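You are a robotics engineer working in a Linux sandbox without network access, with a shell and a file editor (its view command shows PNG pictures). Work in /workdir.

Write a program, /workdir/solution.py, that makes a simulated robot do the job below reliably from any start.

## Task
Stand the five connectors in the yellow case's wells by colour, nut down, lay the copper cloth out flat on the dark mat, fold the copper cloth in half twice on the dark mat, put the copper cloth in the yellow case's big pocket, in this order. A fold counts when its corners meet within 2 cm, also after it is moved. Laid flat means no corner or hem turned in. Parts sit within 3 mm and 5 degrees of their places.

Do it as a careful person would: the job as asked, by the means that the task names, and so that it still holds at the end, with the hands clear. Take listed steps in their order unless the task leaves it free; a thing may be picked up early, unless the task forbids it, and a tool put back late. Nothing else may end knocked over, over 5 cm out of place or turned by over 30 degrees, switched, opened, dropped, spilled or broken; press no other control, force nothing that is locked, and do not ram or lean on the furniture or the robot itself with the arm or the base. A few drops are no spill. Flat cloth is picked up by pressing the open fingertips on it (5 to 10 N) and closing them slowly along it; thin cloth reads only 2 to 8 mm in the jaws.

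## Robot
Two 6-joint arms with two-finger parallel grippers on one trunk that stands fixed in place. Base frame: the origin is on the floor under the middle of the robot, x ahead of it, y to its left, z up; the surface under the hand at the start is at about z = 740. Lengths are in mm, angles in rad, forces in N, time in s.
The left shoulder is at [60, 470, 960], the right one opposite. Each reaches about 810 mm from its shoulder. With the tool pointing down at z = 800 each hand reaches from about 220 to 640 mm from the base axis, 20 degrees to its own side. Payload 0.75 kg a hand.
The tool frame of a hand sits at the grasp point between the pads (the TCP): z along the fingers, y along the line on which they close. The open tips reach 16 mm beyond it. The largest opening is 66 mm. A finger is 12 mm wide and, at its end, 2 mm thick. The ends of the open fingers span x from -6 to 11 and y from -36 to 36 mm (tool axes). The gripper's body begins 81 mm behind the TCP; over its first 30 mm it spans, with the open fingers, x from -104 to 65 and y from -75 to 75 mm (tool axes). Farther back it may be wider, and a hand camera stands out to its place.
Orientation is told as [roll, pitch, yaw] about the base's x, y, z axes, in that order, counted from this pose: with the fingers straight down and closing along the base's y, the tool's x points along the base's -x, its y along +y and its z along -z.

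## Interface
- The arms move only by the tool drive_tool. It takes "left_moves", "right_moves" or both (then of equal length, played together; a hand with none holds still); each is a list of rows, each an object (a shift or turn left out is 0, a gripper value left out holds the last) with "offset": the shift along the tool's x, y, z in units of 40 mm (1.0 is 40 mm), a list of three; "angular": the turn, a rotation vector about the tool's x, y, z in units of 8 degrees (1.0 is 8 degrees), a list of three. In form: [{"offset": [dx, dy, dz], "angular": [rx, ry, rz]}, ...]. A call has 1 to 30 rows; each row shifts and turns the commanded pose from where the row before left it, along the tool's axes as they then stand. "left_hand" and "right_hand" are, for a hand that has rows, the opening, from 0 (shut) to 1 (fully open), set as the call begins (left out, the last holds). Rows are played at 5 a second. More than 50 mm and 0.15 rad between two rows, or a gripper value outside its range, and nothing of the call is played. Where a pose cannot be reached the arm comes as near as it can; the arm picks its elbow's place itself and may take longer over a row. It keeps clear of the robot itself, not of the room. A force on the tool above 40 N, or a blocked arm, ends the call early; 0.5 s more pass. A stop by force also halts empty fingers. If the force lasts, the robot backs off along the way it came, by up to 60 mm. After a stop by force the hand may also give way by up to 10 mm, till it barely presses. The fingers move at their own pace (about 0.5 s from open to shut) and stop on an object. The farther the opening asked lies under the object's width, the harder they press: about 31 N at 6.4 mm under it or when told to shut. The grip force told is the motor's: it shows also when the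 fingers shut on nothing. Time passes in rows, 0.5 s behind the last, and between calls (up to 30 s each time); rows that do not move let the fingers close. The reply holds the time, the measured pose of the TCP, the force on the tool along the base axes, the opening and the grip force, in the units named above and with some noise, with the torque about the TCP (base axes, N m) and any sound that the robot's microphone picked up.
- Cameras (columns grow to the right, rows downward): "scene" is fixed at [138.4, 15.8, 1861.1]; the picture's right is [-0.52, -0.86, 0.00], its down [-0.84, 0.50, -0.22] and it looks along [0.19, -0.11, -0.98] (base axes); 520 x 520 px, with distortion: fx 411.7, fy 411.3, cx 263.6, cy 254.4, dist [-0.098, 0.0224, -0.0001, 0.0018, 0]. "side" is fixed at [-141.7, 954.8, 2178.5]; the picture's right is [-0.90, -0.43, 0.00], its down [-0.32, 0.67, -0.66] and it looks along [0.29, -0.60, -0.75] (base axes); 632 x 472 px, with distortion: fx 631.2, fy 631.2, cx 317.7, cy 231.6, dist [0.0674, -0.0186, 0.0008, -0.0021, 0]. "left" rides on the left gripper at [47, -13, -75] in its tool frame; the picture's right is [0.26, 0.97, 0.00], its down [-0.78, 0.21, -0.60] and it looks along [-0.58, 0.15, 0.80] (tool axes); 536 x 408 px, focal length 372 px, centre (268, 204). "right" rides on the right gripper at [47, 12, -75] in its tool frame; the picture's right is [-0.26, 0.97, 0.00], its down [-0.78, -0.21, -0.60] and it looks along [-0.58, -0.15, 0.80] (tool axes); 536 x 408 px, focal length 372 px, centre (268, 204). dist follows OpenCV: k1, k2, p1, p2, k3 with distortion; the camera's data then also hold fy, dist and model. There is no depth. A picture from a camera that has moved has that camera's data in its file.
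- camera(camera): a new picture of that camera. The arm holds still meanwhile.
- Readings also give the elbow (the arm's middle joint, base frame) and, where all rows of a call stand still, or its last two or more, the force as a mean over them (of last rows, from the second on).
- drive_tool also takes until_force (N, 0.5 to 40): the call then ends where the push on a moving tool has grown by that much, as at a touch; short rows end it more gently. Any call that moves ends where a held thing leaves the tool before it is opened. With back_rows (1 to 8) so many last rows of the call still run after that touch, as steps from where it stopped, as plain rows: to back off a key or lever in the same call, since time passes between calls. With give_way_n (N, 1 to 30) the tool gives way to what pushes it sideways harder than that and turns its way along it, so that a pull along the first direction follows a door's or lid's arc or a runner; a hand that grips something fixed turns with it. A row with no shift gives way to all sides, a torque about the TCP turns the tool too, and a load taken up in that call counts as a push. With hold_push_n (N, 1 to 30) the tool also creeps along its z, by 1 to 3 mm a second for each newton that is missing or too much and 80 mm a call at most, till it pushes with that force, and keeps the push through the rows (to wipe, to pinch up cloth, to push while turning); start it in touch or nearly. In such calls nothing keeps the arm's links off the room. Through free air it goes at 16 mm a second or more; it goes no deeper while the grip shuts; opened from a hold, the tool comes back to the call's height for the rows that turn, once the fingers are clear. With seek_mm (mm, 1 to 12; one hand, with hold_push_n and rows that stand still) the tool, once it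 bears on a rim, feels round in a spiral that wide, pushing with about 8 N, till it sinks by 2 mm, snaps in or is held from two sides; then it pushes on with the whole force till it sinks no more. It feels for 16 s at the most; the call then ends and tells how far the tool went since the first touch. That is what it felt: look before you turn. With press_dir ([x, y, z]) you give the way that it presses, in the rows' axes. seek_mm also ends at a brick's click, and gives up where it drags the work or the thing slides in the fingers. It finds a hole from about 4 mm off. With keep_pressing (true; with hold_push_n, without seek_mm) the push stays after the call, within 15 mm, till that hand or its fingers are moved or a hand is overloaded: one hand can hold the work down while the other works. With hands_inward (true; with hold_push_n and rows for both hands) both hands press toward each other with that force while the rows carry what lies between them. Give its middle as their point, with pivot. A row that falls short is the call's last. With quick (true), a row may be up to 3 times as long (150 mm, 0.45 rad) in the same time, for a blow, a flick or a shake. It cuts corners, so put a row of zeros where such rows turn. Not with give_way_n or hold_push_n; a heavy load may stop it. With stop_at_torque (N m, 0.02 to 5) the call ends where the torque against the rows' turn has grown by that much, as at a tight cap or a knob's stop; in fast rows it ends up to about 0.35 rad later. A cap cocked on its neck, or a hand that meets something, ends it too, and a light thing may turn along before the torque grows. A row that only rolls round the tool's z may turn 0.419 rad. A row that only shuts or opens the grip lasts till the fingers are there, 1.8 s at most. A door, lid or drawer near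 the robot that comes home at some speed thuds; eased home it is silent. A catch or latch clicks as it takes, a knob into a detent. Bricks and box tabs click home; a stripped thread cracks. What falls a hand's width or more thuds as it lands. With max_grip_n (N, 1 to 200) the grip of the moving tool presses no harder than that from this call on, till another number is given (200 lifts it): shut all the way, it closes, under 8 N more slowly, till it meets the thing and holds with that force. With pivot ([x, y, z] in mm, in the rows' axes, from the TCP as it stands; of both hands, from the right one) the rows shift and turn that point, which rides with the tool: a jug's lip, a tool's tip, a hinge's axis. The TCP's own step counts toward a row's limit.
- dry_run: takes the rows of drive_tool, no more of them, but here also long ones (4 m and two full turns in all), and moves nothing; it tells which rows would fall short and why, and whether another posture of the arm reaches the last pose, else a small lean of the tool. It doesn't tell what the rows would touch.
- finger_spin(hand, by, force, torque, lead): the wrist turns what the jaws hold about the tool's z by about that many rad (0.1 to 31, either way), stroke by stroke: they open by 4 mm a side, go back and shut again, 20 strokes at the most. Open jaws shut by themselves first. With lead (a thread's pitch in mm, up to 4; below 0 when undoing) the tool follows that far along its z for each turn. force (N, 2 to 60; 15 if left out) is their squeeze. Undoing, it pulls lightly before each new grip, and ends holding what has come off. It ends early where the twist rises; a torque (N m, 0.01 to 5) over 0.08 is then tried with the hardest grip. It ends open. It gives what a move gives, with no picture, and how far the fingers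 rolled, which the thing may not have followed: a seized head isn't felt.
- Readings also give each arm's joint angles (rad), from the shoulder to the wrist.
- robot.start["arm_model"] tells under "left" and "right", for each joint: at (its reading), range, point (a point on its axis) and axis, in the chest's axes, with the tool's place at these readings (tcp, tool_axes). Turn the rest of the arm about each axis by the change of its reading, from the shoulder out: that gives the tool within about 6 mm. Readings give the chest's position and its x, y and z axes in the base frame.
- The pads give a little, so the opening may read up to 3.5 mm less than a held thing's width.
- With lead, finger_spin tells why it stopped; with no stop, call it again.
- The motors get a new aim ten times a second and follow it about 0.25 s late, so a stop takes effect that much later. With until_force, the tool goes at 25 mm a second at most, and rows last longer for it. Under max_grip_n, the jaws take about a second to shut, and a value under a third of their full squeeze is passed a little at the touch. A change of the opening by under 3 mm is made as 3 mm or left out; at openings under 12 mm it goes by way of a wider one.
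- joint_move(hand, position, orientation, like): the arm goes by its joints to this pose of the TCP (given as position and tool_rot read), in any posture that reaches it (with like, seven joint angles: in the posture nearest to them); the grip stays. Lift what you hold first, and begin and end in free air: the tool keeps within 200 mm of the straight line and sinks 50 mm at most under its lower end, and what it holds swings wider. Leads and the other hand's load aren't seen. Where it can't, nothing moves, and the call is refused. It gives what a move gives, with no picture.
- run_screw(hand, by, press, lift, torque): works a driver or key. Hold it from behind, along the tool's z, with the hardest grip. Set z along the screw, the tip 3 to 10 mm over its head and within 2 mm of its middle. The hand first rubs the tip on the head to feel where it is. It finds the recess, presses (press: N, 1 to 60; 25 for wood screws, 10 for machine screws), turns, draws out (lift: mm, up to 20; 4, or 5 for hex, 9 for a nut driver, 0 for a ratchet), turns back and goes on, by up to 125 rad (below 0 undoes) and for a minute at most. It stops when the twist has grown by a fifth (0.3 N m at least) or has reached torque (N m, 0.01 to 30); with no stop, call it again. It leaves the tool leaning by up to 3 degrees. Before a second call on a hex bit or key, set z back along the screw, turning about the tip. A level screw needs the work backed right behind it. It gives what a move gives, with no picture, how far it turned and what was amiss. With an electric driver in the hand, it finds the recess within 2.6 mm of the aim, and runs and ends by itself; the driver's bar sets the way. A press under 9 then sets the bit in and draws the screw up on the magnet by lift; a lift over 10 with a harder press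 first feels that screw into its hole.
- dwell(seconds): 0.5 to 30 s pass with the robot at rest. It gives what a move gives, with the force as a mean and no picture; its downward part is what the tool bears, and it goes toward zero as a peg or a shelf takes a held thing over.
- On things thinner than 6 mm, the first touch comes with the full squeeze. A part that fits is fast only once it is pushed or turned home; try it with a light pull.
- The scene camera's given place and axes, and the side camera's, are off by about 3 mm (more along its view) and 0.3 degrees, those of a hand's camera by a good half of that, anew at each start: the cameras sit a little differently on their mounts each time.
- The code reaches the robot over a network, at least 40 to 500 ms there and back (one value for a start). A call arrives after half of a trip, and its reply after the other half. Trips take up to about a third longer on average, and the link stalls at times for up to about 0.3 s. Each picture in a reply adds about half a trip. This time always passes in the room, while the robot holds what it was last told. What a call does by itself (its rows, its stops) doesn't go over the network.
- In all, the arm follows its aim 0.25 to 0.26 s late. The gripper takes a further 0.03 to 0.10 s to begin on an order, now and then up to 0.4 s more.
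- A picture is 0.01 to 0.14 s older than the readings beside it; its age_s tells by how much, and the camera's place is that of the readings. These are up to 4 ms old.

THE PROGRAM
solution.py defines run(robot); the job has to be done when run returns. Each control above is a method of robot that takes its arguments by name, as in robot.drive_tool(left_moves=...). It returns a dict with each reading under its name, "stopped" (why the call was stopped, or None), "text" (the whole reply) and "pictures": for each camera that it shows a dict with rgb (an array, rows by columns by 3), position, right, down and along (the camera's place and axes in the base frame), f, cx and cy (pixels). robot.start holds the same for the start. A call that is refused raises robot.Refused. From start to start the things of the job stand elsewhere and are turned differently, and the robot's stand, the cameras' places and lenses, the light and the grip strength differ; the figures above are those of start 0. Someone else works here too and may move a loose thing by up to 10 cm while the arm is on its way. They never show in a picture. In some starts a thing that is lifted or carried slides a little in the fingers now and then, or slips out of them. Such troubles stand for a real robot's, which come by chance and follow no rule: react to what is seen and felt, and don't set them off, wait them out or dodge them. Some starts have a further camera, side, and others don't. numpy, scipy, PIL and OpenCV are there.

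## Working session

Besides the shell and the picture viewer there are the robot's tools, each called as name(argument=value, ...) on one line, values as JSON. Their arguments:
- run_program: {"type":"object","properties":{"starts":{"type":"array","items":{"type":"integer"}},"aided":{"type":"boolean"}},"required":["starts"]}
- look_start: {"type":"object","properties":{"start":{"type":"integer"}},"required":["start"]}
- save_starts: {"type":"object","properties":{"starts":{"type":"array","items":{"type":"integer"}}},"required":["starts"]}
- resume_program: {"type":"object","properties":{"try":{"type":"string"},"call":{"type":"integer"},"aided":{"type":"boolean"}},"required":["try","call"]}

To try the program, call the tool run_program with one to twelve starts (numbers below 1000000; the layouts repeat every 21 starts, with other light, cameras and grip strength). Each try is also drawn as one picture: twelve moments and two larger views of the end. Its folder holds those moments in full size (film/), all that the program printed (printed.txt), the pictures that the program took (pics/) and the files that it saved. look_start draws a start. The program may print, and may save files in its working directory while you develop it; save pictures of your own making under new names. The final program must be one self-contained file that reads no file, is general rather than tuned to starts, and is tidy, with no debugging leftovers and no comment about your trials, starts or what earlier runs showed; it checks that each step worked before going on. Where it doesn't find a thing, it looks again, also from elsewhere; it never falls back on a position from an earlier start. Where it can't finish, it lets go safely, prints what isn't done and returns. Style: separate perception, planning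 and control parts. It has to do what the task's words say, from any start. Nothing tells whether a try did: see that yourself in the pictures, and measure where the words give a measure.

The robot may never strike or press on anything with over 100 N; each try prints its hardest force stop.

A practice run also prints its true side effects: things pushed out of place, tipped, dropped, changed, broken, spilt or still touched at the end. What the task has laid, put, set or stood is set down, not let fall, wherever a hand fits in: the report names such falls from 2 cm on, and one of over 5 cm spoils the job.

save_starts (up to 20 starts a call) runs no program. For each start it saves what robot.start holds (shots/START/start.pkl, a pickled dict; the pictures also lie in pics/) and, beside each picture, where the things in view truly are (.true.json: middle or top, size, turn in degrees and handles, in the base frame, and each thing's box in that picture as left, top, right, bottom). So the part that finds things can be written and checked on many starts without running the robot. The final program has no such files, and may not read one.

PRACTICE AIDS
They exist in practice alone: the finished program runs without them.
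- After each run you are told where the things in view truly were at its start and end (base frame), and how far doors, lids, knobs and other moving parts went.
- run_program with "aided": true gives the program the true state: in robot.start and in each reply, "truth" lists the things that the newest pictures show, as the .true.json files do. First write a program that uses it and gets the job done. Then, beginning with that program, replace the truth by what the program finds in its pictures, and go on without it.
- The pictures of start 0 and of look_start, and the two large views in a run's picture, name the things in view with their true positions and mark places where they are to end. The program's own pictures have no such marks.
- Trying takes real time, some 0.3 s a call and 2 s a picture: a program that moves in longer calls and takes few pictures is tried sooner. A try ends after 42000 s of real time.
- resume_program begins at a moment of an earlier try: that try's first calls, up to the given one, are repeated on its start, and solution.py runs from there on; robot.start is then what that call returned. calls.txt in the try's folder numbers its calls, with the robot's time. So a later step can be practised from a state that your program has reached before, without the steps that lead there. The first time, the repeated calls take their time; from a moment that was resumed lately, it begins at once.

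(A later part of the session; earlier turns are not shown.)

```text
truly, at the end (base frame, mm): red attenuator middle [322.0, -290.0, 778.0], turned 162.0 degrees; orange attenuator middle [322.0, -332.0, 778.0], turned -113.0 degrees; blue attenuator middle [322.0, -373.0, 778.0], turned -12.0 degrees; white finned load middle [322.0, -420.0, 779.0], turned 23.0 degrees; green stub aerial middle [322.0, -463.0, 790.0], turned 166.0 degrees; copper cloth middle [461.0, -390.0, 749.0], its own corners [[387.0, -318.0, 757.0], [382.0, -317.0, 747.0], [381.0, -313.0, 749.0], [390.0, -310.0, 748.0]], 25% lying open; dark mat top [430.0, -30.0, 742.0], turned -90.0 degrees; yellow case's big pocket top [466.0, -375.0, 744.0], turned -90.0 degrees
 27% of its size
 3224 s: corners 24.6 mm apart, the top one off by [  1. -21.]
 3224 s: draw_top: the cloth covers 27% of its size
 3245 s: corners 19.1 mm apart, the top one off by [  0. -13.]
 3245 s: fetch: the cloth covers 27% of its size
 3284 s: open_out: the cloth covers 33% of its size
 3406 s: no second corner shows
 3411 s: open_out: the cloth covers 47% of its size
 3545 s: lay_again: the cloth covers 97% of its size
 3606 s: corners cut off by 8.9, 3.2, 1.0, 1.6 mm
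 3606 s: smooth: the cloth covers 104% of its size
 3645 s: corners cut off by 12.3, 2.5, 1.0, 1.9 mm
 3645 s: turn_over: the cloth covers 103% of its size
 3722 s: corners cut off by 0.4, 3.2, 0.8, 0.8 mm
 3722 s: halve: the cloth covers 103% of its size
 3767 s: corners 6.2 and 6.7 mm apart
 3767 s: quarter: the cloth covers 53% of its size
 3842 s: square_up: the cloth covers 26% of its size
 3879 s: corners 22.1 mm apart, the top one off by [  6. -17.]
 3879 s: draw_top: the cloth covers 27% of its size
 3900 s: corners 16.6 mm apart, the top one off by [  4. -15.]
 3900 s: fetch: the cloth covers 27% of its size
 3939 s: open_out: the cloth covers 36% of its size
 3939 s: the cloth is out of reach
 3940 s: open_out: the cloth covers 36% of its size
 4085 s: corners cut off by 7.8, 0.5, 1.7, 1.7 mm
 4085 s: smooth: the cloth covers 101% of its size
 4124 s: corners cut off by 4.1, 0.5, 1.1, 1.7 mm
 4124 s: halve: the cloth covers 102% of its size
 4169 s: corners 7.8 and 14.5 mm apart
 4169 s: quarter: the cloth covers 52% of its size
 4244 s: square_up: the cloth covers 26% of its size
 4280 s: corners 44.1 mm apart, the top one off by [-12. -24.]
 4280 s: fetch: the cloth covers 27% of its size
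 4320 s: open_out: the cloth covers 34% of its size
 4481 s: corners cut off by 1.3, 4.5, 0.9, 10.2 mm
 4481 s: smooth: the cloth covers 102% of its size
 4520 s: corners cut off by 1.8, 4.9, 0.8, 11.2 mm
 4520 s: turn_over: the cloth covers 103% of its size
 4599 s: corners cut off by 1.6, 0.0, 2.0, 2.5 mm
 4599 s: halve: the cloth covers 103% of its size
 4642 s: corners 4.2 and 7.6 mm apart
 4642 s: quarter: the cloth covers 52% of its size
 4717 s: square_up: the cloth covers 27% of its size
 4754 s: corners 18.0 mm apart, the top one off by [16. -8.]
 4754 s: draw_top: the cloth covers 27% of its size
 4775 s: corners 9.0 mm apart, the top one off by [ 7. -6.]
 4775 s: stow: the cloth covers 27% of its size
 4818 s: corners 11.1 mm apart, the top one off by [ 2. -6.]
 4821 s: done

start 287: the program ran to its end; ended at 850 s after 514 calls; force stops 0; side effects: none; picture: runs/091_start287/film.png
truly, at the start (base frame, mm): red attenuator middle [244.0, -377.0, 768.0], turned -74.0 degrees; orange attenuator middle [247.0, -592.0, 768.0], turned -97.0 degrees; blue attenuator middle [243.0, -326.0, 768.0], turned -105.0 degrees; white finned load middle [352.0, -582.0, 769.0], turned -120.0 degrees; green stub aerial middle [245.0, -510.0, 780.0], turned 135.0 degrees; copper cloth middle [427.0, 291.0, 763.0], its own corners [[503.0, 345.0, 752.0], [426.0, 291.0, 741.0], [346.0, 193.0, 741.0], [490.0, 332.0, 756.0]], 19% lying open; dark mat top [430.0, -80.0, 742.0], turned -90.0 degrees; yellow case's big pocket top [465.0, -425.0, 744.0], turned -90.0 degrees; yellow case middle [435.0, -425.0, 757.0], turned -90.0 degrees
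truly, at the end (base frame, mm): red attenuator middle [336.0, -345.0, 778.0], turned -10.0 degrees; orange attenuator middle [341.0, -385.0, 778.0], turned -137.0 degrees; blue attenuator middle [345.0, -426.0, 778.0], turned -71.0 degrees; white finned load middle [352.0, -473.0, 779.0], turned -114.0 degrees; green stub aerial middle [357.0, -515.0, 790.0], turned -132.0 degrees; copper cloth middle [485.0, -426.0, 748.0], its own corners [[398.0, -362.0, 746.0], [396.0, -365.0, 745.0], [397.0, -369.0, 754.0], [399.0, -362.0, 756.0]], 26% lying open; dark mat top [430.0, -80.0, 742.0], turned -90.0 degrees; yellow case's big pocket top [489.0, -412.0, 744.0], turned -83.0 degrees; yellow case middle [458.0, -415.0, 757.0], turned -83.0 degrees
   77 s: seat white
  112 s: seat blue
  148 s: seat orange
  187 s: seat red
  228 s: seat green
  251 s: the wells are not where they were
  274 s: seat green
  322 s: open_out: the cloth covers 18% of its size
  407 s: a corner is not where it was
  417 s: open_out: the cloth covers 45% of its size
  591 s: corners cut off by 0.7, 0.0, 8.9, 0.9 mm
  591 s: smooth: the cloth covers 104% of its size
  634 s: corners cut off by 1.4, 0.5, 3.7, 0.9 mm
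  634 s: halve: the cloth covers 104% of its size
  682 s: corners 10.5 and 4.3 mm apart
  682 s: quarter: the cloth covers 53% of its size
  761 s: square_up: the cloth covers 27% of its size
  800 s: corners 12.1 mm apart, the top one off by [-0. -8.]
  800 s: stow: the cloth covers 26% of its size
  847 s: corners 7.4 mm apart, the top one off by [-0. -5.]
  850 s: done

start 288: the program ran to its end; ended at 2919 s after 1764 calls; force stops 0; side effects: none; picture: runs/091_start288/film.png
truly, at the start (base frame, mm): red attenuator middle [328.0, -551.0, 768.0], turned 80.0 degrees; orange attenuator middle [241.0, -596.0, 768.0], turned 32.0 degrees; blue attenuator middle [259.0, -270.0, 768.0], turned 103.0 degrees; white finned load middle [235.0, -507.0, 769.0], turned -177.0 degrees; green stub aerial middle [228.0, -436.0, 780.0], turned -93.0 degrees; copper cloth middle [465.0, 301.0, 760.0], its own corners [[540.0, 359.0, 752.0], [464.0, 313.0, 741.0], [378.0, 220.0, 741.0], [533.0, 325.0, 741.0]], 19% lying open; dark mat top [430.0, -30.0, 742.0], turned -90.0 degrees; yellow case's big pocket top [465.0, -375.0, 744.0], turned -90.0 degrees; yellow case middle [435.0, -375.0, 757.0], turned -90.0 degrees
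truly, at the end (base frame, mm): red attenuator middle [321.0, -288.0, 778.0], turned -177.0 degrees; orange attenuator middle [321.0, -329.0, 778.0], turned 113.0 degrees; blue attenuator middle [321.0, -370.0, 778.0], turned -176.0 degrees; white finned load middle [320.0, -417.0, 779.0], turned -179.0 degrees; green stub aerial middle [320.0, -460.0, 790.0], turned 176.0 degrees; copper cloth middle [460.0, -395.0, 748.0], its own corners [[391.0, -321.0, 746.0], [391.0, -314.0, 750.0], [385.0, -312.0, 753.0], [389.0, -317.0, 753.0]], 27% lying open; dark mat top [430.0, -30.0, 742.0], turned -90.0 degrees; yellow case's big pocket top [464.0, -374.0, 744.0], turned -90.0 degrees
, 1.9, 3.1, 1.5 mm
  611 s: halve: the cloth covers 102% of its size
  675 s: fetch: the cloth covers 56% of its size
  718 s: open_out: the cloth covers 38% of its size
  880 s: lay_again: the cloth covers 95% of its size
  962 s: corners cut off by 11.1, 1.3, 7.6, 0.5 mm
  962 s: smooth: the cloth covers 95% of its size
 1025 s: corners cut off by 8.6, 1.8, 5.1, 1.2 mm
 1025 s: turn_over: the cloth covers 99% of its size
 1110 s: corners cut off by 1.0, 7.3, 0.7, 16.0 mm
 1110 s: smooth: the cloth covers 104% of its size
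 1174 s: corners cut off by 0.9, 7.4, 0.6, 5.4 mm
 1174 s: turn_over: the cloth covers 99% of its size
 1260 s: corners cut off by 10.0, 1.5, 4.7, 1.3 mm
 1260 s: smooth: the cloth covers 104% of its size
 1301 s: corners cut off by 2.1, 0.9, 5.5, 2.6 mm
 1301 s: halve: the cloth covers 104% of its size
 1348 s: corners 15.9 and 5.0 mm apart
 1348 s: fetch: the cloth covers 54% of its size
 1392 s: open_out: the cloth covers 31% of its size
 1611 s: open_out: the cloth covers 53% of its size
 1869 s: lay_again: the cloth covers 103% of its size
 1933 s: corners cut off by 1.6, 0.4, 8.6, 1.0 mm
 1933 s: smooth: the cloth covers 101% of its size
 1975 s: corners cut off by 1.2, 0.0, 4.7, 1.0 mm
 1975 s: halve: the cloth covers 102% of its size
 2021 s: corners 4.6 and 11.8 mm apart
 2021 s: quarter: the cloth covers 52% of its size
 2100 s: fetch: the cloth covers 28% of its size
 2144 s: open_out: the cloth covers 31% of its size
 2257 s: no second corner shows
 2262 s: open_out: the cloth covers 25% of its size
 2286 s: stopped in row 4 (left hand): the held thing left the tool; the commanded pose is now the measured one
 2292 s: fetch: the cloth covers 26% of its size
 2336 s: open_out: the cloth covers 43% of its size
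 2515 s: corners cut off by 8.2, 2.2, 11.6, 3.1 mm
 2515 s: smooth: the cloth covers 103% of its size
 2579 s: corners cut off by 9.5, 0.5, 1.5, 1.9 mm
 2579 s: turn_over: the cloth covers 102% of its size
 2664 s: corners cut off by 4.6, 4.5, 0.6, 7.2 mm
 2664 s: smooth: the cloth covers 103% of its size
 2704 s: corners cut off by 3.1, 4.0, 1.0, 1.9 mm
 2704 s: halve: the cloth covers 104% of its size
 2751 s: corners 3.1 and 8.7 mm apart
 2751 s: quarter: the cloth covers 53% of its size
 2830 s: square_up: the cloth covers 28% of its size
 2869 s: corners 4.6 mm apart, the top one off by [ 2. -3.]
 2869 s: stow: the cloth covers 28% of its size
 2916 s: corners 3.3 mm apart, the top one off by [ 2. -2.]
 2919 s: done

start 289: the program ran to its end; ended at 1224 s after 796 calls; force stops 0; side effects: none; picture: runs/091_start289/film.png
truly, at the start (base frame, mm): red attenuator middle [294.0, -476.0, 768.0], turned -116.0 degrees; orange attenuator middle [305.0, -538.0, 768.0], turned 105.0 degrees; blue attenuator middle [309.0, -394.0, 768.0], turned 91.0 degrees; white finned load middle [421.0, -603.0, 769.0], turned -90.0 degrees; green stub aerial middle [362.0, -641.0, 780.0], turned 141.0 degrees; copper cloth middle [434.0, 265.0, 760.0], its own corners [[520.0, 311.0, 750.0], [436.0, 270.0, 741.0], [339.0, 178.0, 741.0], [493.0, 279.0, 748.0]], 19% lying open; dark mat top [480.0, -80.0, 742.0], turned -90.0 degrees; yellow case's big pocket top [515.0, -425.0, 744.0], turned -90.0 degrees; yellow case middle [485.0, -425.0, 757.0], turned -90.0 degrees
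truly, at the end (base frame, mm): red attenuator middle [374.0, -340.0, 778.0], turned -33.0 degrees; orange attenuator middle [373.0, -381.0, 778.0], turned 42.0 degrees; blue attenuator middle [373.0, -422.0, 778.0], turned 168.0 degrees; white finned load middle [373.0, -468.0, 779.0], turned -89.0 degrees; green stub aerial middle [373.0, -512.0, 790.0], turned 79.0 degrees; copper cloth middle [512.0, -440.0, 748.0], its own corners [[431.0, -363.0, 748.0], [434.0, -364.0, 746.0], [436.0, -366.0, 745.0], [434.0, -368.0, 762.0]], 26% lying open; dark mat top [480.0, -80.0, 742.0], turned -90.0 degrees; yellow case's big pocket top [516.0, -425.0, 744.0], turned -90.0 degrees
   77 s: seat white
  123 s: seat blue
  161 s: seat orange
  196 s: seat red
  237 s: seat green
  279 s: open_out: the cloth covers 18% of its size
  545 s: the fingers get no hold on the cloth
  551 s: open_out: the cloth covers 36% of its size
  557 s: the cloth is out of reach
  564 s: fetch: the cloth covers 36% of its size
  626 s: open_out: the cloth covers 31% of its size
  803 s: corners cut off by 0.5, 0.4, 1.3, 9.3 mm
  803 s: smooth: the cloth covers 97% of its size
  831 s: lay_again: the cloth covers 96% of its size
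  916 s: corners cut off by 0.5, 0.9, 0.0, 12.3 mm
  916 s: smooth: the cloth covers 104% of its size
  958 s: corners cut off by 0.5, 1.0, 0.0, 2.0 mm
  958 s: halve: the cloth covers 104% of its size
 1004 s: corners 6.4 and 2.7 mm apart
 1004 s: quarter: the cloth covers 53% of its size
 1084 s: square_up: the cloth covers 27% of its size
 1124 s: corners 33.0 mm apart, the top one off by [25.  0.]
 1124 s: draw_top: the cloth covers 27% of its size
 1150 s: corners 16.9 mm apart, the top one off by [16. -1.]
 1150 s: draw_top: the cloth covers 26% of its size
 1175 s: corners 8.4 mm apart, the top one off by [ 3. -7.]
 1175 s: stow: the cloth covers 27% of its size
 1221 s: corners 7.8 mm apart, the top one off by [ 5. -6.]
 1224 s: done

start 290: the program ran to its end; ended at 4700 s after 2240 calls; force stops 0; side effects: none; picture: runs/091_start290/film.png
truly, at the start (base frame, mm): red attenuator middle [238.0, -486.0, 768.0], turned 147.0 degrees; orange attenuator middle [244.0, -547.0, 768.0], turned 110.0 degrees; blue attenuator middle [258.0, -327.0, 768.0], turned -118.0 degrees; white finned load middle [318.0, -577.0, 769.0], turned -95.0 degrees; green stub aerial middle [233.0, -383.0, 780.0], turned -77.0 degrees; copper cloth middle [446.0, 259.0, 759.0], its own corners [[481.0, 358.0, 755.0], [448.0, 268.0, 741.0], [406.0, 142.0, 741.0], [494.0, 313.0, 741.0]], 19% lying open; dark mat top [430.0, -80.0, 742.0], turned -90.0 degrees; yellow case's big pocket top [465.0, -425.0, 744.0], turned -90.0 degrees; yellow case middle [435.0, -425.0, 757.0], turned -90.0 degrees
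truly, at the end (base frame, mm): red attenuator middle [323.0, -338.0, 778.0], turned -127.0 degrees; orange attenuator middle [323.0, -379.0, 778.0], turned 48.0 degrees; blue attenuator middle [323.0, -420.0, 778.0], turned 161.0 degrees; white finned load middle [323.0, -467.0, 779.0], turned -98.0 degrees; green stub aerial middle [322.0, -510.0, 790.0], turned -167.0 degrees; copper cloth middle [463.0, -440.0, 749.0], its own corners [[384.0, -362.0, 745.0], [385.0, -380.0, 745.0], [387.0, -364.0, 750.0], [387.0, -361.0, 749.0]], 27% lying open; dark mat top [430.0, -80.0, 742.0], turned -90.0 degrees; yellow case's big pocket top [466.0, -424.0, 744.0], turned -90.0 degrees; yellow case middle [436.0, -424.0, 757.0], turned -90.0 degrees
877 s: the cloth is out of reach
 1879 s: fetch: the cloth covers 38% of its size
 1929 s: open_out: the cloth covers 26% of its size
 2073 s: no second corner shows
 2080 s: open_out: the cloth covers 43% of its size
 2275 s: corners cut off by 2.8, 5.7, 0.9, 0.5 mm
 2275 s: smooth: the cloth covers 102% of its size
 2328 s: corners cut off by 2.9, 4.2, 0.7, 0.7 mm
 2328 s: halve: the cloth covers 102% of its size
 2386 s: corners 4.4 and 19.2 mm apart
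 2386 s: fetch: the cloth covers 51% of its size
 2440 s: open_out: the cloth covers 30% of its size
 2736 s: corners cut off by 9.1, 1.0, 0.0, 1.9 mm
 2736 s: smooth: the cloth covers 103% of its size
 2788 s: corners cut off by 13.8, 1.0, 0.2, 1.1 mm
 2788 s: turn_over: the cloth covers 101% of its size
 2896 s: corners cut off by 1.3, 11.5, 0.6, 0.5 mm
 2896 s: smooth: the cloth covers 104% of its size
 2949 s: corners cut off by 2.1, 1.5, 0.2, 0.5 mm
 2949 s: halve: the cloth covers 104% of its size
 3007 s: corners 4.2 and 3.3 mm apart
 3007 s: quarter: the cloth covers 52% of its size
 3113 s: square_up: the cloth covers 28% of its size
 3163 s: corners 30.9 mm apart, the top one off by [30. -0.]
 3163 s: draw_top: the cloth covers 27% of its size
 3193 s: corners 17.4 mm apart, the top one off by [-9. -3.]
 3193 s: fetch: the cloth covers 27% of its size
 3252 s: open_out: the cloth covers 17% of its size
 3446 s: no second corner shows
 3453 s: open_out: the cloth covers 47% of its size
 3688 s: lay_again: the cloth covers 74% of its size
 3796 s: corners cut off by 2.1, 0.0, 0.7, 0.8 mm
 3796 s: halve: the cloth covers 101% of its size
 3857 s: corners 4.2 and 7.5 mm apart
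 3857 s: quarter: the cloth covers 53% of its size
 3979 s: fetch: the cloth covers 34% of its size
 4030 s: open_out: the cloth covers 33% of its size
 4234 s: lay_again: the cloth covers 94% of its size
 4344 s: corners cut off by 0.7, 1.8, 1.6, 8.8 mm
 4344 s: smooth: the cloth covers 102% of its size
 4396 s: corners cut off by 1.5, 2.2, 2.0, 3.5 mm
 4396 s: halve: the cloth covers 99% of its size
 4457 s: corners 2.6 and 9.5 mm apart
 4457 s: quarter: the cloth covers 53% of its size
 4557 s: square_up: the cloth covers 27% of its size
 4607 s: corners 17.0 mm apart, the top one off by [16.  5.]
 4607 s: draw_top: the cloth covers 27% of its size
 4639 s: corners 10.6 mm apart, the top one off by [1. 4.]
 4639 s: stow: the cloth covers 27% of its size
 4696 s: corners 3.4 mm apart, the top one off by [ 3. -2.]
 4700 s: done

start 291: the program ran to its end; ended at 833 s after 466 calls; force stops 0; side effects: none; picture: runs/091_start291/film.png
truly, at the start (base frame, mm): red attenuator middle [328.0, -505.0, 768.0], turned 9.0 degrees; orange attenuator middle [275.0, -492.0, 768.0], turned 2.0 degrees; blue attenuator middle [241.0, -216.0, 768.0], turned -95.0 degrees; white finned load middle [422.0, -517.0, 769.0], turned 180.0 degrees; green stub aerial middle [250.0, -301.0, 780.0], turned 70.0 degrees; copper cloth middle [376.0, 341.0, 760.0], its own corners [[441.0, 421.0, 741.0], [361.0, 351.0, 741.0], [284.0, 285.0, 741.0], [455.0, 353.0, 741.0]], 21% lying open; dark mat top [430.0, 20.0, 742.0], turned -90.0 degrees; yellow case's big pocket top [465.0, -325.0, 744.0], turned -90.0 degrees; yellow case middle [435.0, -325.0, 757.0], turned -90.0 degrees; leaflet middle [772.0, -65.0, 873.0], turned -89.0 degrees
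truly, at the end (base frame, mm): red attenuator middle [324.0, -242.0, 778.0], turned 107.0 degrees; orange attenuator middle [324.0, -283.0, 778.0], turned 94.0 degrees; blue attenuator middle [324.0, -324.0, 778.0], turned -10.0 degrees; white finned load middle [324.0, -372.0, 779.0], turned 178.0 degrees; green stub aerial middle [324.0, -414.0, 790.0], turned 136.0 degrees; copper cloth middle [461.0, -340.0, 748.0], its own corners [[388.0, -262.0, 746.0], [384.0, -265.0, 745.0], [381.0, -268.0, 749.0], [380.0, -265.0, 748.0]], 26% lying open; dark mat top [430.0, 20.0, 742.0], turned -90.0 degrees; yellow case's big pocket top [467.0, -326.0, 744.0], turned -90.0 degrees
   86 s: seat white
  136 s: seat blue
  175 s: seat orange
  216 s: seat red
  258 s: seat green
  317 s: open_out: the cloth covers 20% of its size
  504 s: lay_again: the cloth covers 86% of its size
  598 s: corners cut off by 0.8, 0.5, 1.4, 0.5 mm
  598 s: halve: the cloth covers 104% of its size
  650 s: corners 2.1 and 2.6 mm apart
  650 s: quarter: the cloth covers 53% of its size
  736 s: square_up: the cloth covers 27% of its size
  779 s: corners 12.5 mm apart, the top one off by [-6. -6.]
  779 s: stow: the cloth covers 26% of its size
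  829 s: corners 3.3 mm apart, the top one off by [-2. -1.]
  833 s: done
```

```bash
cd /workdir/runs; cmp ../solution.py ../old/solution_091.py && echo same; ls 091_start283 | head; echo ---283; grep -n -m1 -B45 -A14 "blocked" 091_start283/printed.txt | cut -c1-170; echo ---285; head -70 091_start285/printed.txt | cut -c1-150; grep -n "hem is not" 091_start285/printed.txt | head -5
```

```text
same
calls.txt
film
film.png
pics
printed.txt
solution.py
---283
1-   91 s: seat white
2-  136 s: seat blue
3-  176 s: seat orange
4-  220 s: seat red
5-  264 s: seat green
6-  319 s: open_out: the cloth covers 20% of its size
7-  516 s: lay_again: the cloth covers 94% of its size
8-  581 s: the cloth has left the fingers
9-  596 s: open_out: the cloth covers 26% of its size
10-  668 s: stopped in row 4 (left hand): the held thing left the tool; the commanded pose is now the measured one
11-  674 s: open_out: the cloth covers 43% of its size
12-  869 s: lay_again: the cloth covers 88% of its size
13-  971 s: corners cut off by 4.4, 0.5, 0.0, 4.4 mm
14-  971 s: halve: the cloth covers 101% of its size
15- 1024 s: corners 10.8 and 4.2 mm apart
16- 1024 s: quarter: the cloth covers 53% of its size
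17- 1116 s: square_up: the cloth covers 26% of its size
18- 1162 s: corners 27.6 mm apart, the top one off by [27. -5.]
19- 1162 s: draw_top: the cloth covers 27% of its size
20- 1191 s: corners 26.7 mm apart, the top one off by [26. -5.]
21- 1191 s: draw_top: the cloth covers 29% of its size
22- 1214 s: fetch: the cloth covers 30% of its size
23- 1263 s: open_out: the cloth covers 33% of its size
24- 1454 s: lay_again: the cloth covers 89% of its size
25- 1528 s: corners cut off by 1.3, 0.5, 4.8, 1.0 mm
26- 1528 s: halve: the cloth covers 104% of its size
27- 1582 s: corners 4.2 and 6.5 mm apart
28- 1582 s: quarter: the cloth covers 54% of its size
29: 1652 s: stopped in row 9 (right hand): the arm was blocked; the commanded pose is now the measured one
30- 1671 s: fetch: the cloth covers 36% of its size
31- 1719 s: stopped in row 11 (left hand): the force on the tool passed its limit at 42 N (the readings are from after the stop); the commanded pose is now the measured o
32- 1729 s: open_out: the cloth covers 32% of its size
33- 1780 s: stopped in row 15 (left hand): the arm was blocked; the commanded pose is now the measured one
34- 1791 s: open_out: the cloth covers 26% of its size
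35- 1844 s: stopped in row 13 (left hand): the arm was blocked; the commanded pose is now the measured one
36- 1854 s: fetch: the cloth covers 17% of its size
37- 1882 s: stopped in row 10 (left hand): the arm was blocked; the commanded pose is now the measured one
38- 1891 s: open_out: the cloth covers 17% of its size
39- 1942 s: stopped in row 10 (left hand): the arm was blocked; the commanded pose is now the measured one
40- 1952 s: open_out: the cloth covers 27% of its size
41- 1980 s: stopped in row 13 (left hand): the arm was blocked; the commanded pose is now the measured one
42- 1989 s: fetch: the cloth covers 24% of its size
43- 2014 s: stopped in row 7 (left hand): the arm was blocked; the commanded pose is now the measured one
---285
   83 s: seat white
  128 s: seat blue
  165 s: seat orange
  218 s: seat red
  268 s: seat green
  316 s: open_out: the cloth covers 19% of its size
  549 s: open_out: the cloth covers 52% of its size
  744 s: lay_again: the cloth covers 78% of its size
  822 s: lay_again: the cloth covers 100% of its size
  897 s: lay_again: the cloth covers 99% of its size
  988 s: corners cut off by 7.4, 1.3, 0.2, 4.6 mm
  988 s: smooth: the cloth covers 104% of its size
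 1018 s: lay_again: the cloth covers 104% of its size
 1107 s: corners cut off by 1.2, 9.9, 5.7, 0.2 mm
 1107 s: smooth: the cloth covers 105% of its size
 1176 s: corners cut off by 0.8, 10.6, 4.1, 0.4 mm
 1176 s: turn_over: the cloth covers 105% of its size
 1254 s: lay_again: the cloth covers 104% of its size
 1342 s: corners cut off by 2.4, 7.6, 7.9, 1.1 mm
 1342 s: smooth: the cloth covers 105% of its size
 1410 s: corners cut off by 0.9, 5.3, 6.5, 1.1 mm
 1410 s: halve: the cloth covers 105% of its size
 1460 s: corners 4.6 and 6.7 mm apart
 1460 s: quarter: the cloth covers 54% of its size
 1544 s: fetch: the cloth covers 29% of its size
 1589 s: open_out: the cloth covers 49% of its size
 1754 s: corners cut off by 3.9, 1.4, 0.6, 3.8 mm
 1754 s: halve: the cloth covers 103% of its size
 1804 s: corners 12.5 and 24.5 mm apart
 1804 s: fetch: the cloth covers 53% of its size
 1850 s: open_out: the cloth covers 26% of its size
 1879 s: the cloth has left the fingers
 1885 s: open_out: the cloth covers 19% of its size
 2102 s: lay_again: the cloth covers 92% of its size
 2195 s: corners cut off by 11.2, 0.8, 1.3, 4.5 mm
 2195 s: smooth: the cloth covers 95% of its size
 2225 s: lay_again: the cloth covers 98% of its size
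 2300 s: lay_again: the cloth covers 104% of its size
 2391 s: corners cut off by 0.5, 0.9, 0.7, 3.4 mm
 2391 s: halve: the cloth covers 104% of its size
 2440 s: corners 7.2 and 8.8 mm apart
 2440 s: quarter: the cloth covers 53% of its size
 2529 s: square_up: the cloth covers 28% of its size
 2571 s: corners 15.5 mm apart, the top one off by [8. 2.]
 2571 s: draw_top: the cloth covers 28% of its size
 2596 s: corners 22.0 mm apart, the top one off by [2. 3.]
 2596 s: fetch: the cloth covers 28% of its size
 2640 s: open_out: the cloth covers 43% of its size
 2828 s: corners cut off by 0.5, 2.9, 2.8, 1.0 mm
 2828 s: halve: the cloth covers 104% of its size
 2878 s: corners 7.6 and 10.5 mm apart
 2878 s: quarter: the cloth covers 53% of its size
 2962 s: square_up: the cloth covers 26% of its size
 3005 s: corners 18.2 mm apart, the top one off by [ -1. -13.]
 3005 s: draw_top: the cloth covers 27% of its size
 3029 s: corners 15.3 mm apart, the top one off by [-1. -8.]
 3029 s: fetch: the cloth covers 27% of its size
 3073 s: open_out: the cloth covers 33% of its size
 3193 s: no second corner shows
 3199 s: open_out: the cloth covers 52% of its size
 3368 s: corners cut off by 10.0, 0.5, 0.5, 0.8 mm
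 3368 s: smooth: the cloth covers 102% of its size
 3413 s: corners cut off by 10.2, 0.5, 0.1, 0.8 mm
 3413 s: turn_over: the cloth covers 102% of its size
 3491 s: lay_again: the cloth covers 100% of its size
 3581 s: corners cut off by 2.9, 0.9, 1.6, 2.6 mm
 3581 s: halve: the cloth covers 105% of its size
 3630 s: corners 9.6 and 5.3 mm apart
 3630 s: quarter: the cloth covers 53% of its size
 3713 s: square_up: the cloth covers 27% of its size
122: 6206 s: a hem is not where it was
125: 6232 s: a hem is not where it was
128: 6258 s: a hem is not where it was
133: 6378 s: a hem is not where it was
136: 6407 s: a hem is not where it was
```

View /workdir/runs/091_start285/film.png

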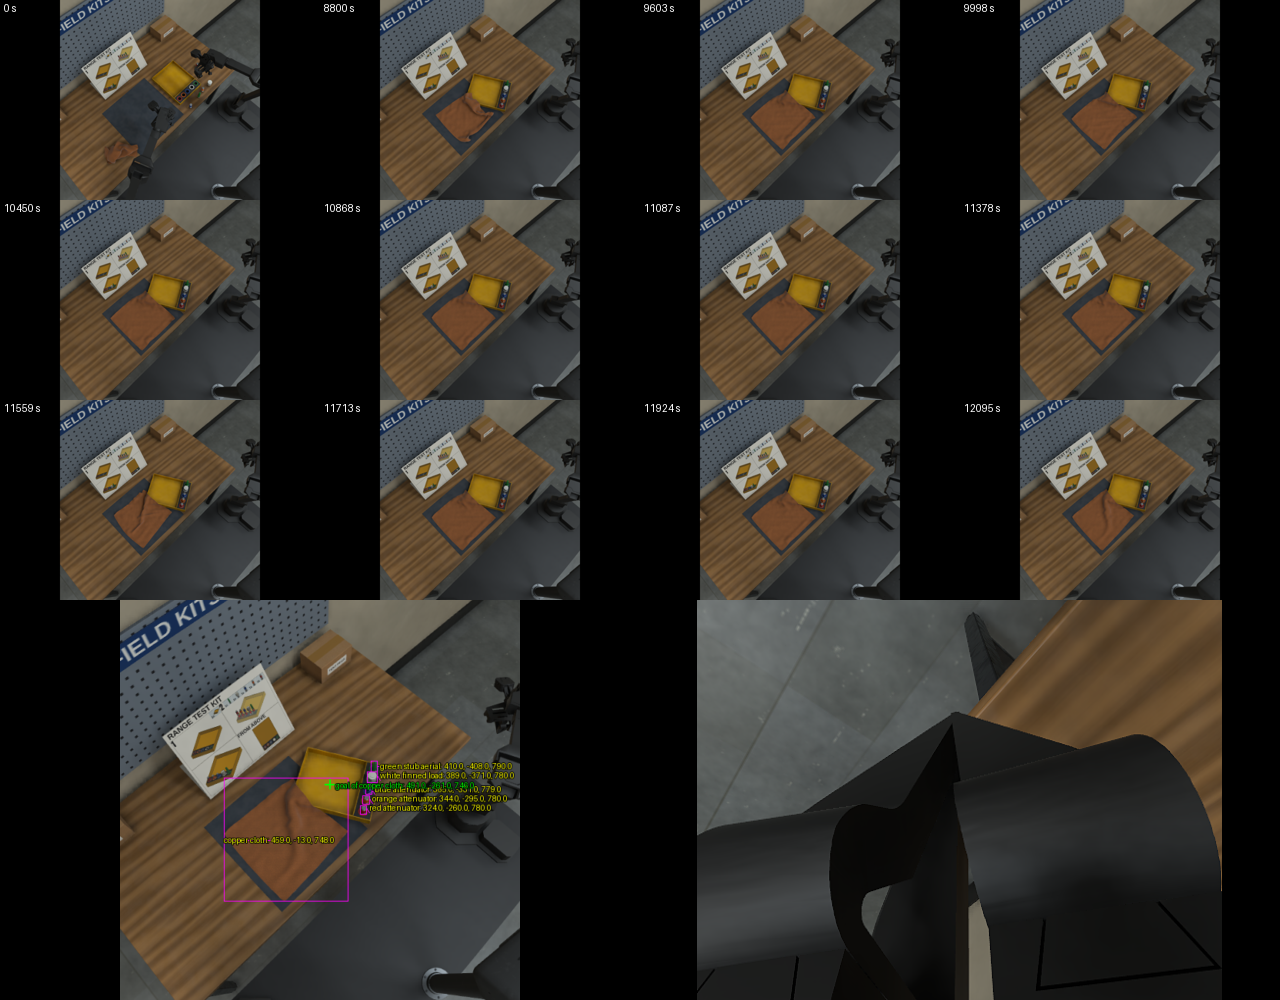

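View /workdir/runs/091_start283/film.png

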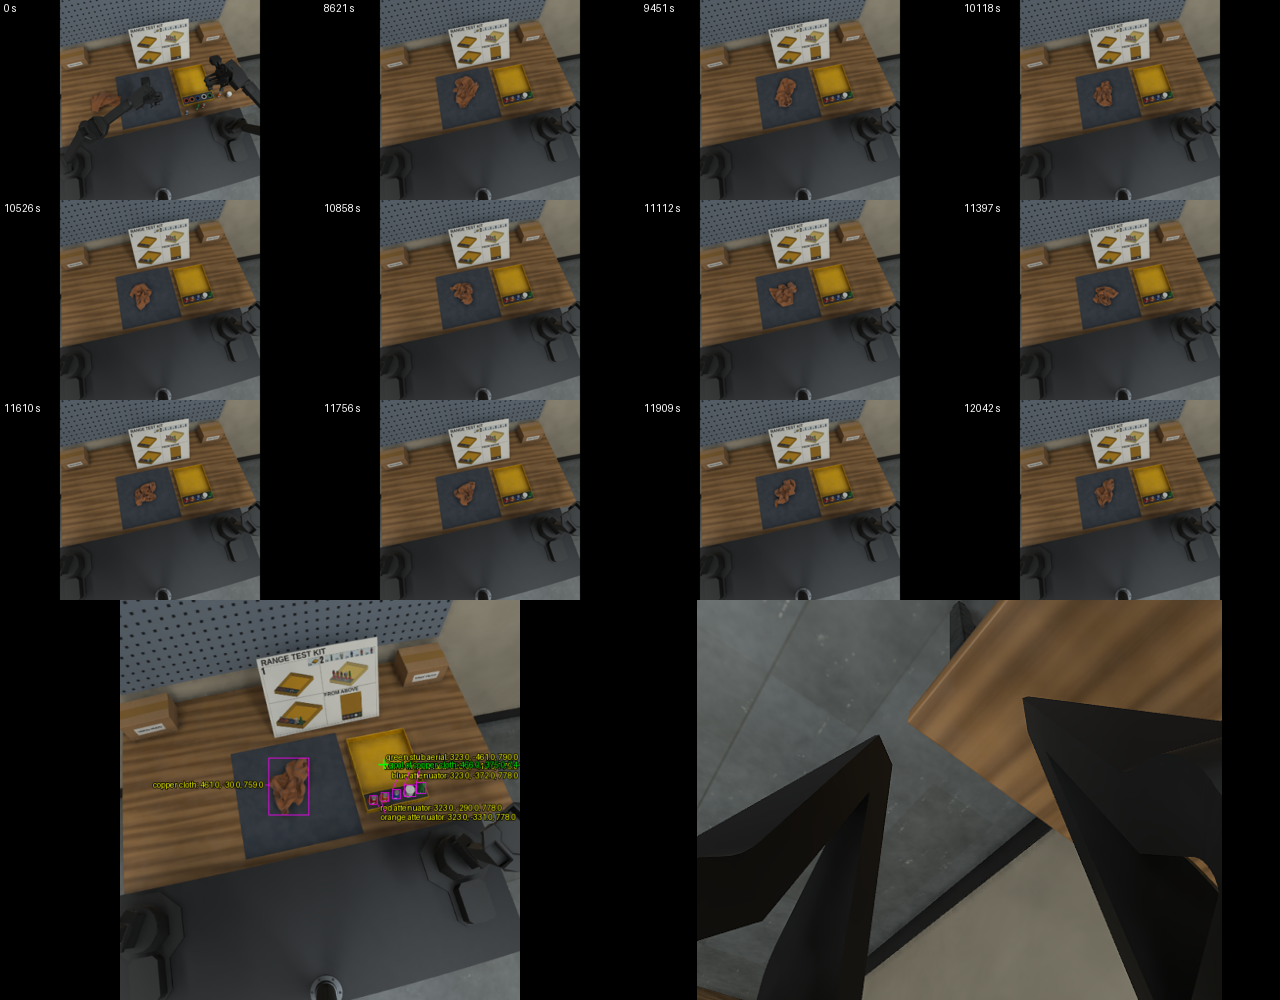

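```bash
cd /workdir; cat src/50_control.py src/60_survey.py
```

```text
# ======================================================================================
# Control: the robot's calls, in true poses
# ======================================================================================

OUT_OF_REACH = "out of reach"


class Rig:
    """Moves the hands and takes pictures, with the arms' errors taken out."""

    MAX_ROWS = 30

    def __init__(self, robot):
        self.robot = robot
        self.readings = {key: value for key, value in robot.start.items() if key != "pictures"}
        chest = np.array(self.readings["chest position"])
        self.arms = {hand: Arm(self.readings["arm_model"][hand], chest) for hand in HANDS}
        self.aims = {hand: self.read_frame(hand) for hand in HANDS}
        self.fixed_cameras = [camera for camera in ("scene", "side") if camera in robot.start.get("pictures", {})]
        self.tones = {}
        self.scene_twist = np.zeros(6)

    def call(self, control, **arguments):
        try:
            reply = getattr(self.robot, control)(**arguments)
        except self.robot.Refused as refusal:
            raise Setback(f"a call was refused: {refusal}") from refusal
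        self.readings.update({key: value for key, value in reply.items() if key != "pictures"})
        return reply

    def joints(self, hand):
        return np.array(self.readings[hand + "_joint angles"])[Arm.JOINTS]

    def read_frame(self, hand):
        rotation = Rotation.from_euler("xyz", self.readings[hand + "_tool_rot"]).as_matrix()
        return frame(rotation @ FINGERS_DOWN, self.readings[hand + "_position"])

    def tool(self, hand):
        return self.arms[hand].correction(self.joints(hand)) @ self.read_frame(hand)

    def pose(self, hand):
        tool = self.tool(hand)
        return pose_of(tool, self.arms[hand].bearing(tool[:3, 3]) - self.joints(hand)[5] * self.arms[hand].roll_sign)

    def lag(self, hand):
        """The twist from where the hand was told to be to where it is."""
        return twist_of(np.linalg.inv(self.aims[hand]) @ self.read_frame(hand))

    def gap(self, hand):
        return self.readings[hand + "_finger_gap"]

    def look(self, camera):
        view = View(self.call("camera", camera=camera)["pictures"][camera], self.tones.get(camera))
        if camera in HANDS:
            view.joints, view.tool, view.gap = self.joints(camera), self.tool(camera), self.gap(camera)
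            view.frame = self.arms[camera].true_camera(view.joints, view.read_frame)
        elif camera == "scene":
            view.frame = view.read_frame @ twist(self.scene_twist)
        return view

    def rows(self, hand, poses, start, longest=1.0):
        """Rows that lead from the read frame start through the true poses."""
        arm, q, rows = self.arms[hand], self.joints(hand), []
        for p in poses:
            solved = arm.joints_for(p, 0.0)
            q = q if solved is None else solved
            goal = np.linalg.inv(arm.correction(q)) @ frame_of(p)
            step = np.linalg.inv(start) @ goal
            shift, rotvec = step[:3, 3], rotvec_of(step[:3, :3])
            shift = shift * min(1.0, longest * 49 / max(norm(shift), 1e-9))
            rotvec = rotvec * min(1.0, longest * 0.148 / max(norm(rotvec), 1e-9))
            rows.append(np.r_[rotvec, shift])
            start = start @ twist(rows[-1])
        return rows

    @staticmethod
    def moves(rows):
        return {hand + "_moves": [{"offset": (s[3:] / 40).tolist(), "angular": (s[:3] / (8 * DEG)).tolist()}
                                  for s in steps] for hand, steps in rows.items()}

    def drive(self, rows, gaps=None, **options):
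        """Plays rows (hand: list of twists in the tool's axes). Gives why it stopped, or None."""
        count = len(next(iter(rows.values())))
        for first in range(0, count, self.MAX_ROWS):
            part = {hand: steps[first:first + self.MAX_ROWS] for hand, steps in rows.items()}
            arguments = self.moves(part)
            if first == 0:
                arguments.update({hand + "_hand": float(gap / FULL_GAP) for hand, gap in (gaps or {}).items()})
            reply = self.call("drive_tool", **arguments, **options)
            stopped = reply["stopped"] or (OUT_OF_REACH if OUT_OF_REACH in reply["text"] else None)
            for hand, steps in part.items():
                for step in steps:
                    self.aims[hand] = self.aims[hand] @ twist(step)
                if stopped or norm(self.lag(hand)[3:]) > 45:
                    self.aims[hand] = self.read_frame(hand)
                elif "hold_push_n" in options:
                    self.aims[hand] = self.aims[hand] @ frame(np.eye(3), self.lag(hand)[5] * UP)
            if stopped:
                return stopped
        return None

    def glide(self, paths, pace=35.0, gaps=None, rest=0, heed=0.2, **options):
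        """Leads the hands through their poses (hand: list of poses), pace mm a row.

        heed: the share of the joints' present lag that the way makes up for.
        """
        paths = {hand: [self.pose(hand), *path] for hand, path in paths.items()}
        legs = {hand: list(zip(path, path[1:])) for hand, path in paths.items()}
        poses = {hand: [] for hand in paths}
        for leg in zip(*legs.values()):
            count = max(max(norm(b[:3] - a[:3]) / pace, norm(b[3:] - a[3:]) / min(0.125, pace / 150))
                        for a, b in leg)
            count = max(1, int(np.ceil(count - 0.2)))
            for hand, (a, b) in zip(paths, leg):
                poses[hand] += [a + (b - a) * (k + 1) / count for k in range(count)]
        for hand in paths:
            self.aims[hand] = self.aims[hand] @ twist(heed * self.lag(hand))
        rows = {hand: self.rows(hand, poses[hand], self.aims[hand]) + [np.zeros(6)] * rest
                for hand in paths}
        return self.drive(rows, gaps, **options)

    def settle(self, goals, **options):
        """A short step to the goals (hand: pose) that makes up for the joints' present lag."""
        stopped = self.glide({hand: [goal] for hand, goal in goals.items()}, pace=5, heed=0.75, **options)
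        if stopped and stopped != OUT_OF_REACH:
            raise Setback("the way is blocked")

    def descend(self, goals, heights, offset=raised, **options):
        """Comes down on the goals step by step. The joints keep turning one way, so their lag is steady."""
        for height in heights:
            self.settle({hand: offset(goal, height) for hand, goal in goals.items()}, **options)

    def slide(self, hand, start, finish, push):
        """Moves the pressing hand from one pose to the other, and makes up for what friction holds back."""
        for _ in range(3):
            frames = [frame_of(p) for p in np.linspace(start, finish, int(norm(finish[:2] - start[:2]) / 10) + 2)]
            self.drive({hand: steps_through(frames)}, hold_push_n=push)
            start = np.r_[self.pose(hand)[:2], finish[2:]]
            if norm(finish[:2] - start[:2]) < 3:
                break

    def still(self, hands, count, gaps=None, **options):
        return self.drive({hand: [np.zeros(6)] * count for hand in hands}, gaps, **options)


# ======================================================================================
# The job
# ======================================================================================

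PARK = {"left": pose((170, 690), 1020, 0.6), "right": pose((170, -690), 1020, -0.6)}
OUTLOOK = {"left": pose((260, 220), 1120, -0.4), "right": pose((260, -300), 1120, 0.2)}

# Places from which the hands look at the landmarks: offset, height, yaw, lean (degrees).
SURVEY_VIEWS = {
    "right": [("case", (-170, 0), 1030, 0, (0, 0)), ("case", (-120, 0), 880, 0, (0, 0)),
              ("case", (-100, 60), 900, -55, (0, 0)), ("case", (-60, -20), 960, 10, (-22, 0)),
              ("case", (-110, -70), 900, 65, (0, 0)), ("mat", (-130, -200), 1000, 45, (0, 0)),
              ("mat", (-110, -60), 900, 130, (10, 15)), ("mat", (-60, -70), 940, 55, (12, 16)),
              ("mat", (60, -120), 890, -40, (20, 15))],
    "left": [("mat", (-160, 140), 1030, -40, (0, 0)), ("mat", (-100, 200), 900, 0, (0, 0)),
             ("mat", (60, 170), 870, 5, (22, -12)), ("mat", (-60, 50), 950, -80, (10, -20)),
             ("mat", (-120, -30), 890, -90, (12, -30)), ("mat", (-110, 130), 890, -140, (0, 0)),
             ("mat", (-130, 150), 880, 100, (0, 0))],
}


class Job:
    """What all steps share: the robot, where the mat and the case are, and how the hands hold the cloth."""

    def __init__(self, robot):
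        self.rig, self.began = Rig(robot), time.monotonic()
        self.mat = self.case = None
        self.touch = np.array([2.0, 2.0])
        self.held = {}

    def clock(self):
        return self.rig.readings["clock"]

    def report(self, text):
        print(f"{self.clock():5.0f} s: {text}")

    def park(self, *hands):
        """Takes the hands up and out of the fixed cameras' way."""
        rig = self.rig
        paths = {}
        for hand in hands:
            now = rig.pose(hand)
            if norm(now[:3] - PARK[hand][:3]) > 40:
                clear = now if now[2] > 900 else rig.arms[hand].reaching(now[:2], 890, now[3], now[4:])
                paths[hand] = [clear, PARK[hand]]
        if paths and rig.glide(paths, pace=45):
            for hand in [*paths] * 2:
                rig.glide({hand: [PARK[hand]]}, pace=30)

    def overviews(self, free=HANDS):
        """Pictures of the bench from one place after another, with the free hands out of the way."""
        self.park(*free)
        for camera in self.rig.fixed_cameras:
            yield self.rig.look(camera)
        for hand in free:
            self.rig.glide({hand: [OUTLOOK[hand]]}, pace=45, rest=1)
            view = self.rig.look(hand)
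            self.park(hand)
            yield view

    def first_seen(self, find, what, free=HANDS):
        for view in self.overviews(free):
            found = find(view)
            if found is not None:
                return found
        raise Setback(f"the {what} is not to be seen")

    def find_landmarks(self):
        """Finds the mat and the case again, in case they have been moved."""
        scene = next(self.overviews())
        for name, place in (("mat", find_mat(scene)), ("case", find_case(scene))):
            if place is not None and norm(place[:2] - getattr(self, name)[:2]) > 4:
                setattr(self, name, place)

    def learn_tone(self, camera, view):
        """Takes a camera's colour cast from its first good view of the mat."""
        tone = None if camera in self.rig.tones else view.tone_on(self.mat)
        if tone:
            self.rig.tones[camera] = tone
            view.set_tone(tone)

    def survey(self):
        """Finds the mat and the case, and measures each arm's errors against them."""
        rig = self.rig
        self.mat = self.first_seen(find_mat, "mat")
        scene = rig.look("scene")
        self.learn_tone("scene", scene)
        self.case = self.first_seen(find_case, "case")
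        survey = Survey(rig.arms, self.mat, self.case)
        survey.add("scene", scene, 0.9 * DEG)
        for hand in HANDS:
            doubt = 9 * DEG
            for landmark, offset, z, yaw, lean in SURVEY_VIEWS[hand]:
                goal = pose(getattr(survey, landmark)[:2] + offset, z, yaw * DEG, np.array(lean) * DEG)
                if rig.arms[hand].joints_for(goal) is None:
                    continue
                rig.glide({hand: [goal]}, pace=45, rest=1)
                view = rig.look(hand)
                self.learn_tone(hand, view)
                if survey.add(hand, view, doubt):
                    survey.solve()
                    doubt = 2.7 * DEG
            self.park(hand)
        self.mat, self.case, rig.scene_twist = survey.mat, survey.case, survey.scene_twist
```

```bash
cd /workdir/runs; head -c 900 091_start283/calls.txt; echo; grep -n -m3 -i "block" 091_start283/calls.txt | cut -c1-400; awk -F'[ ,]+' 'NR>1' 091_start283/calls.txt | grep -E " 16[4-9][0-9]| 17[0-2][0-9]" | cut -c1-260 | head -70; ls 091_start283/pics | wc -l; ls 091_start283/pics | tail -3; echo; sed -n 98,124p 091_start285/printed.txt | cut -c1-170; grep -h "stopped\|blocked" 091_start281/printed.txt | cut -c1-170;  grep -B3 "stopped\|blocked" 091_start281/printed.txt | cut -c1-100
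```

```text
1 4.4 s drive_tool
2 4.8 s camera
3 5.7 s camera
4 6.3 s camera
5 11.5 s drive_tool
6 11.9 s camera
7 14.7 s drive_tool
8 15.1 s camera
9 17.3 s drive_tool
10 17.7 s camera
11 21.5 s drive_tool
12 21.9 s camera
13 24.0 s drive_tool
14 24.4 s camera
15 27.6 s drive_tool
16 28.0 s camera
17 35.3 s drive_tool
18 37.2 s drive_tool
19 37.6 s camera
20 41.9 s drive_tool
21 44.6 s drive_tool
22 45.0 s camera
23 47.6 s drive_tool
24 48.0 s camera
25 51.1 s drive_tool
26 51.5 s camera
27 55.1 s drive_tool
28 55.5 s camera
29 58.9 s drive_tool
30 59.2 s camera
31 62.1 s drive_tool
32 62.5 s camera
33 66.5 s drive_tool
34 66.9 s camera
35 70.7 s drive_tool
36 71.1 s camera
37 75.5 s drive_tool
38 76.0 s camera
39 80.5 s drive_tool
40 83.6 s drive_tool
41 84.0 s camera
42 91.0 s drive_tool
43 91.4 s camera
44 96.5 s drive_tool
45 96.9 s camera
46 98.8 s drive_tool
47 100.3 s drive_tool
48 100.7 s ca
864 1641.0 s drive_tool
865 1647.8 s drive_tool
866 1649.2 s drive_tool
867 1651.9 s drive_tool
868 1654.2 s drive_tool
869 1655.9 s drive_tool
870 1657.3 s drive_tool
871 1663.3 s drive_tool
872 1669.2 s drive_tool
873 1670.3 s drive_tool
874 1671.4 s drive_tool
875 1671.8 s camera
876 1676.8 s drive_tool
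877 1678.7 s drive_tool
878 1680.0 s drive_tool
879 1681.3 s drive_tool
880 1682.7 s drive_tool
881 1683.8 s drive_tool
882 1685.5 s drive_tool
883 1692.4 s drive_tool
884 1693.7 s drive_tool
885 1695.0 s drive_tool
886 1696.1 s drive_tool
887 1697.8 s drive_tool
888 1698.9 s drive_tool
889 1700.4 s drive_tool
890 1702.1 s drive_tool
891 1703.6 s drive_tool
892 1705.0 s drive_tool
893 1706.7 s drive_tool
894 1714.2 s drive_tool
895 1715.5 s drive_tool
896 1718.6 s drive_tool
897 1722.7 s drive_tool
898 1724.2 s drive_tool
899 1728.9 s drive_tool
900 1729.3 s camera
2208
994_left.png
998_left.json
998_left.png

 4993 s: smooth: the cloth covers 103% of its size
 5037 s: corners cut off by -0.0, 0.8, 0.4, 12.5 mm
 5037 s: turn_over: the cloth covers 102% of its size
 5128 s: corners cut off by 0.7, 0.0, 4.4, 4.9 mm
 5128 s: halve: the cloth covers 102% of its size
 5174 s: fetch: the cloth covers 55% of its size
 5219 s: open_out: the cloth covers 33% of its size
 5426 s: corners cut off by 11.4, 4.1, 0.5, 4.0 mm
 5426 s: smooth: the cloth covers 99% of its size
 5470 s: corners cut off by 3.8, 5.6, 0.0, 5.4 mm
 5470 s: halve: the cloth covers 99% of its size
 5515 s: fetch: the cloth covers 52% of its size
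 5560 s: open_out: the cloth covers 41% of its size
 5790 s: lay_again: the cloth covers 84% of its size
 5871 s: lay_again: the cloth covers 90% of its size
 5889 s: the way is blocked
 5895 s: lay_again: the cloth covers 90% of its size
 5928 s: stopped in row 7 (right hand): the arm was blocked; the commanded pose is now the measured one
 5940 s: open_out: the cloth covers 30% of its size
 6032 s: no second corner shows
 6038 s: open_out: the cloth covers 41% of its size
 6179 s: the cloth has left the fingers
 6201 s: corners cut off by 0.4, 0.6, 1.9, 4.5 mm
 6201 s: halve: the cloth covers 99% of its size
 6206 s: a hem is not where it was
 6227 s: corners cut off by 0.3, 1.2, 2.6, 4.4 mm
 6227 s: halve: the cloth covers 99% of its size
  843 s: the way is blocked
 1501 s: the way is blocked
 1518 s: the way is blocked
  651 s: lay_again: the cloth covers 86% of its size
  718 s: lay_again: the cloth covers 77% of its size
  783 s: lay_again: the cloth covers 91% of its size
  843 s: the way is blocked
--
 1449 s: corners 6.1 mm apart, the top one off by [-2. -5.]
 1449 s: stow: the cloth covers 28% of its size
 1489 s: stow: the cloth covers 24% of its size
 1501 s: the way is blocked
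 1506 s: stow: the cloth covers 24% of its size
 1518 s: the way is blocked
```

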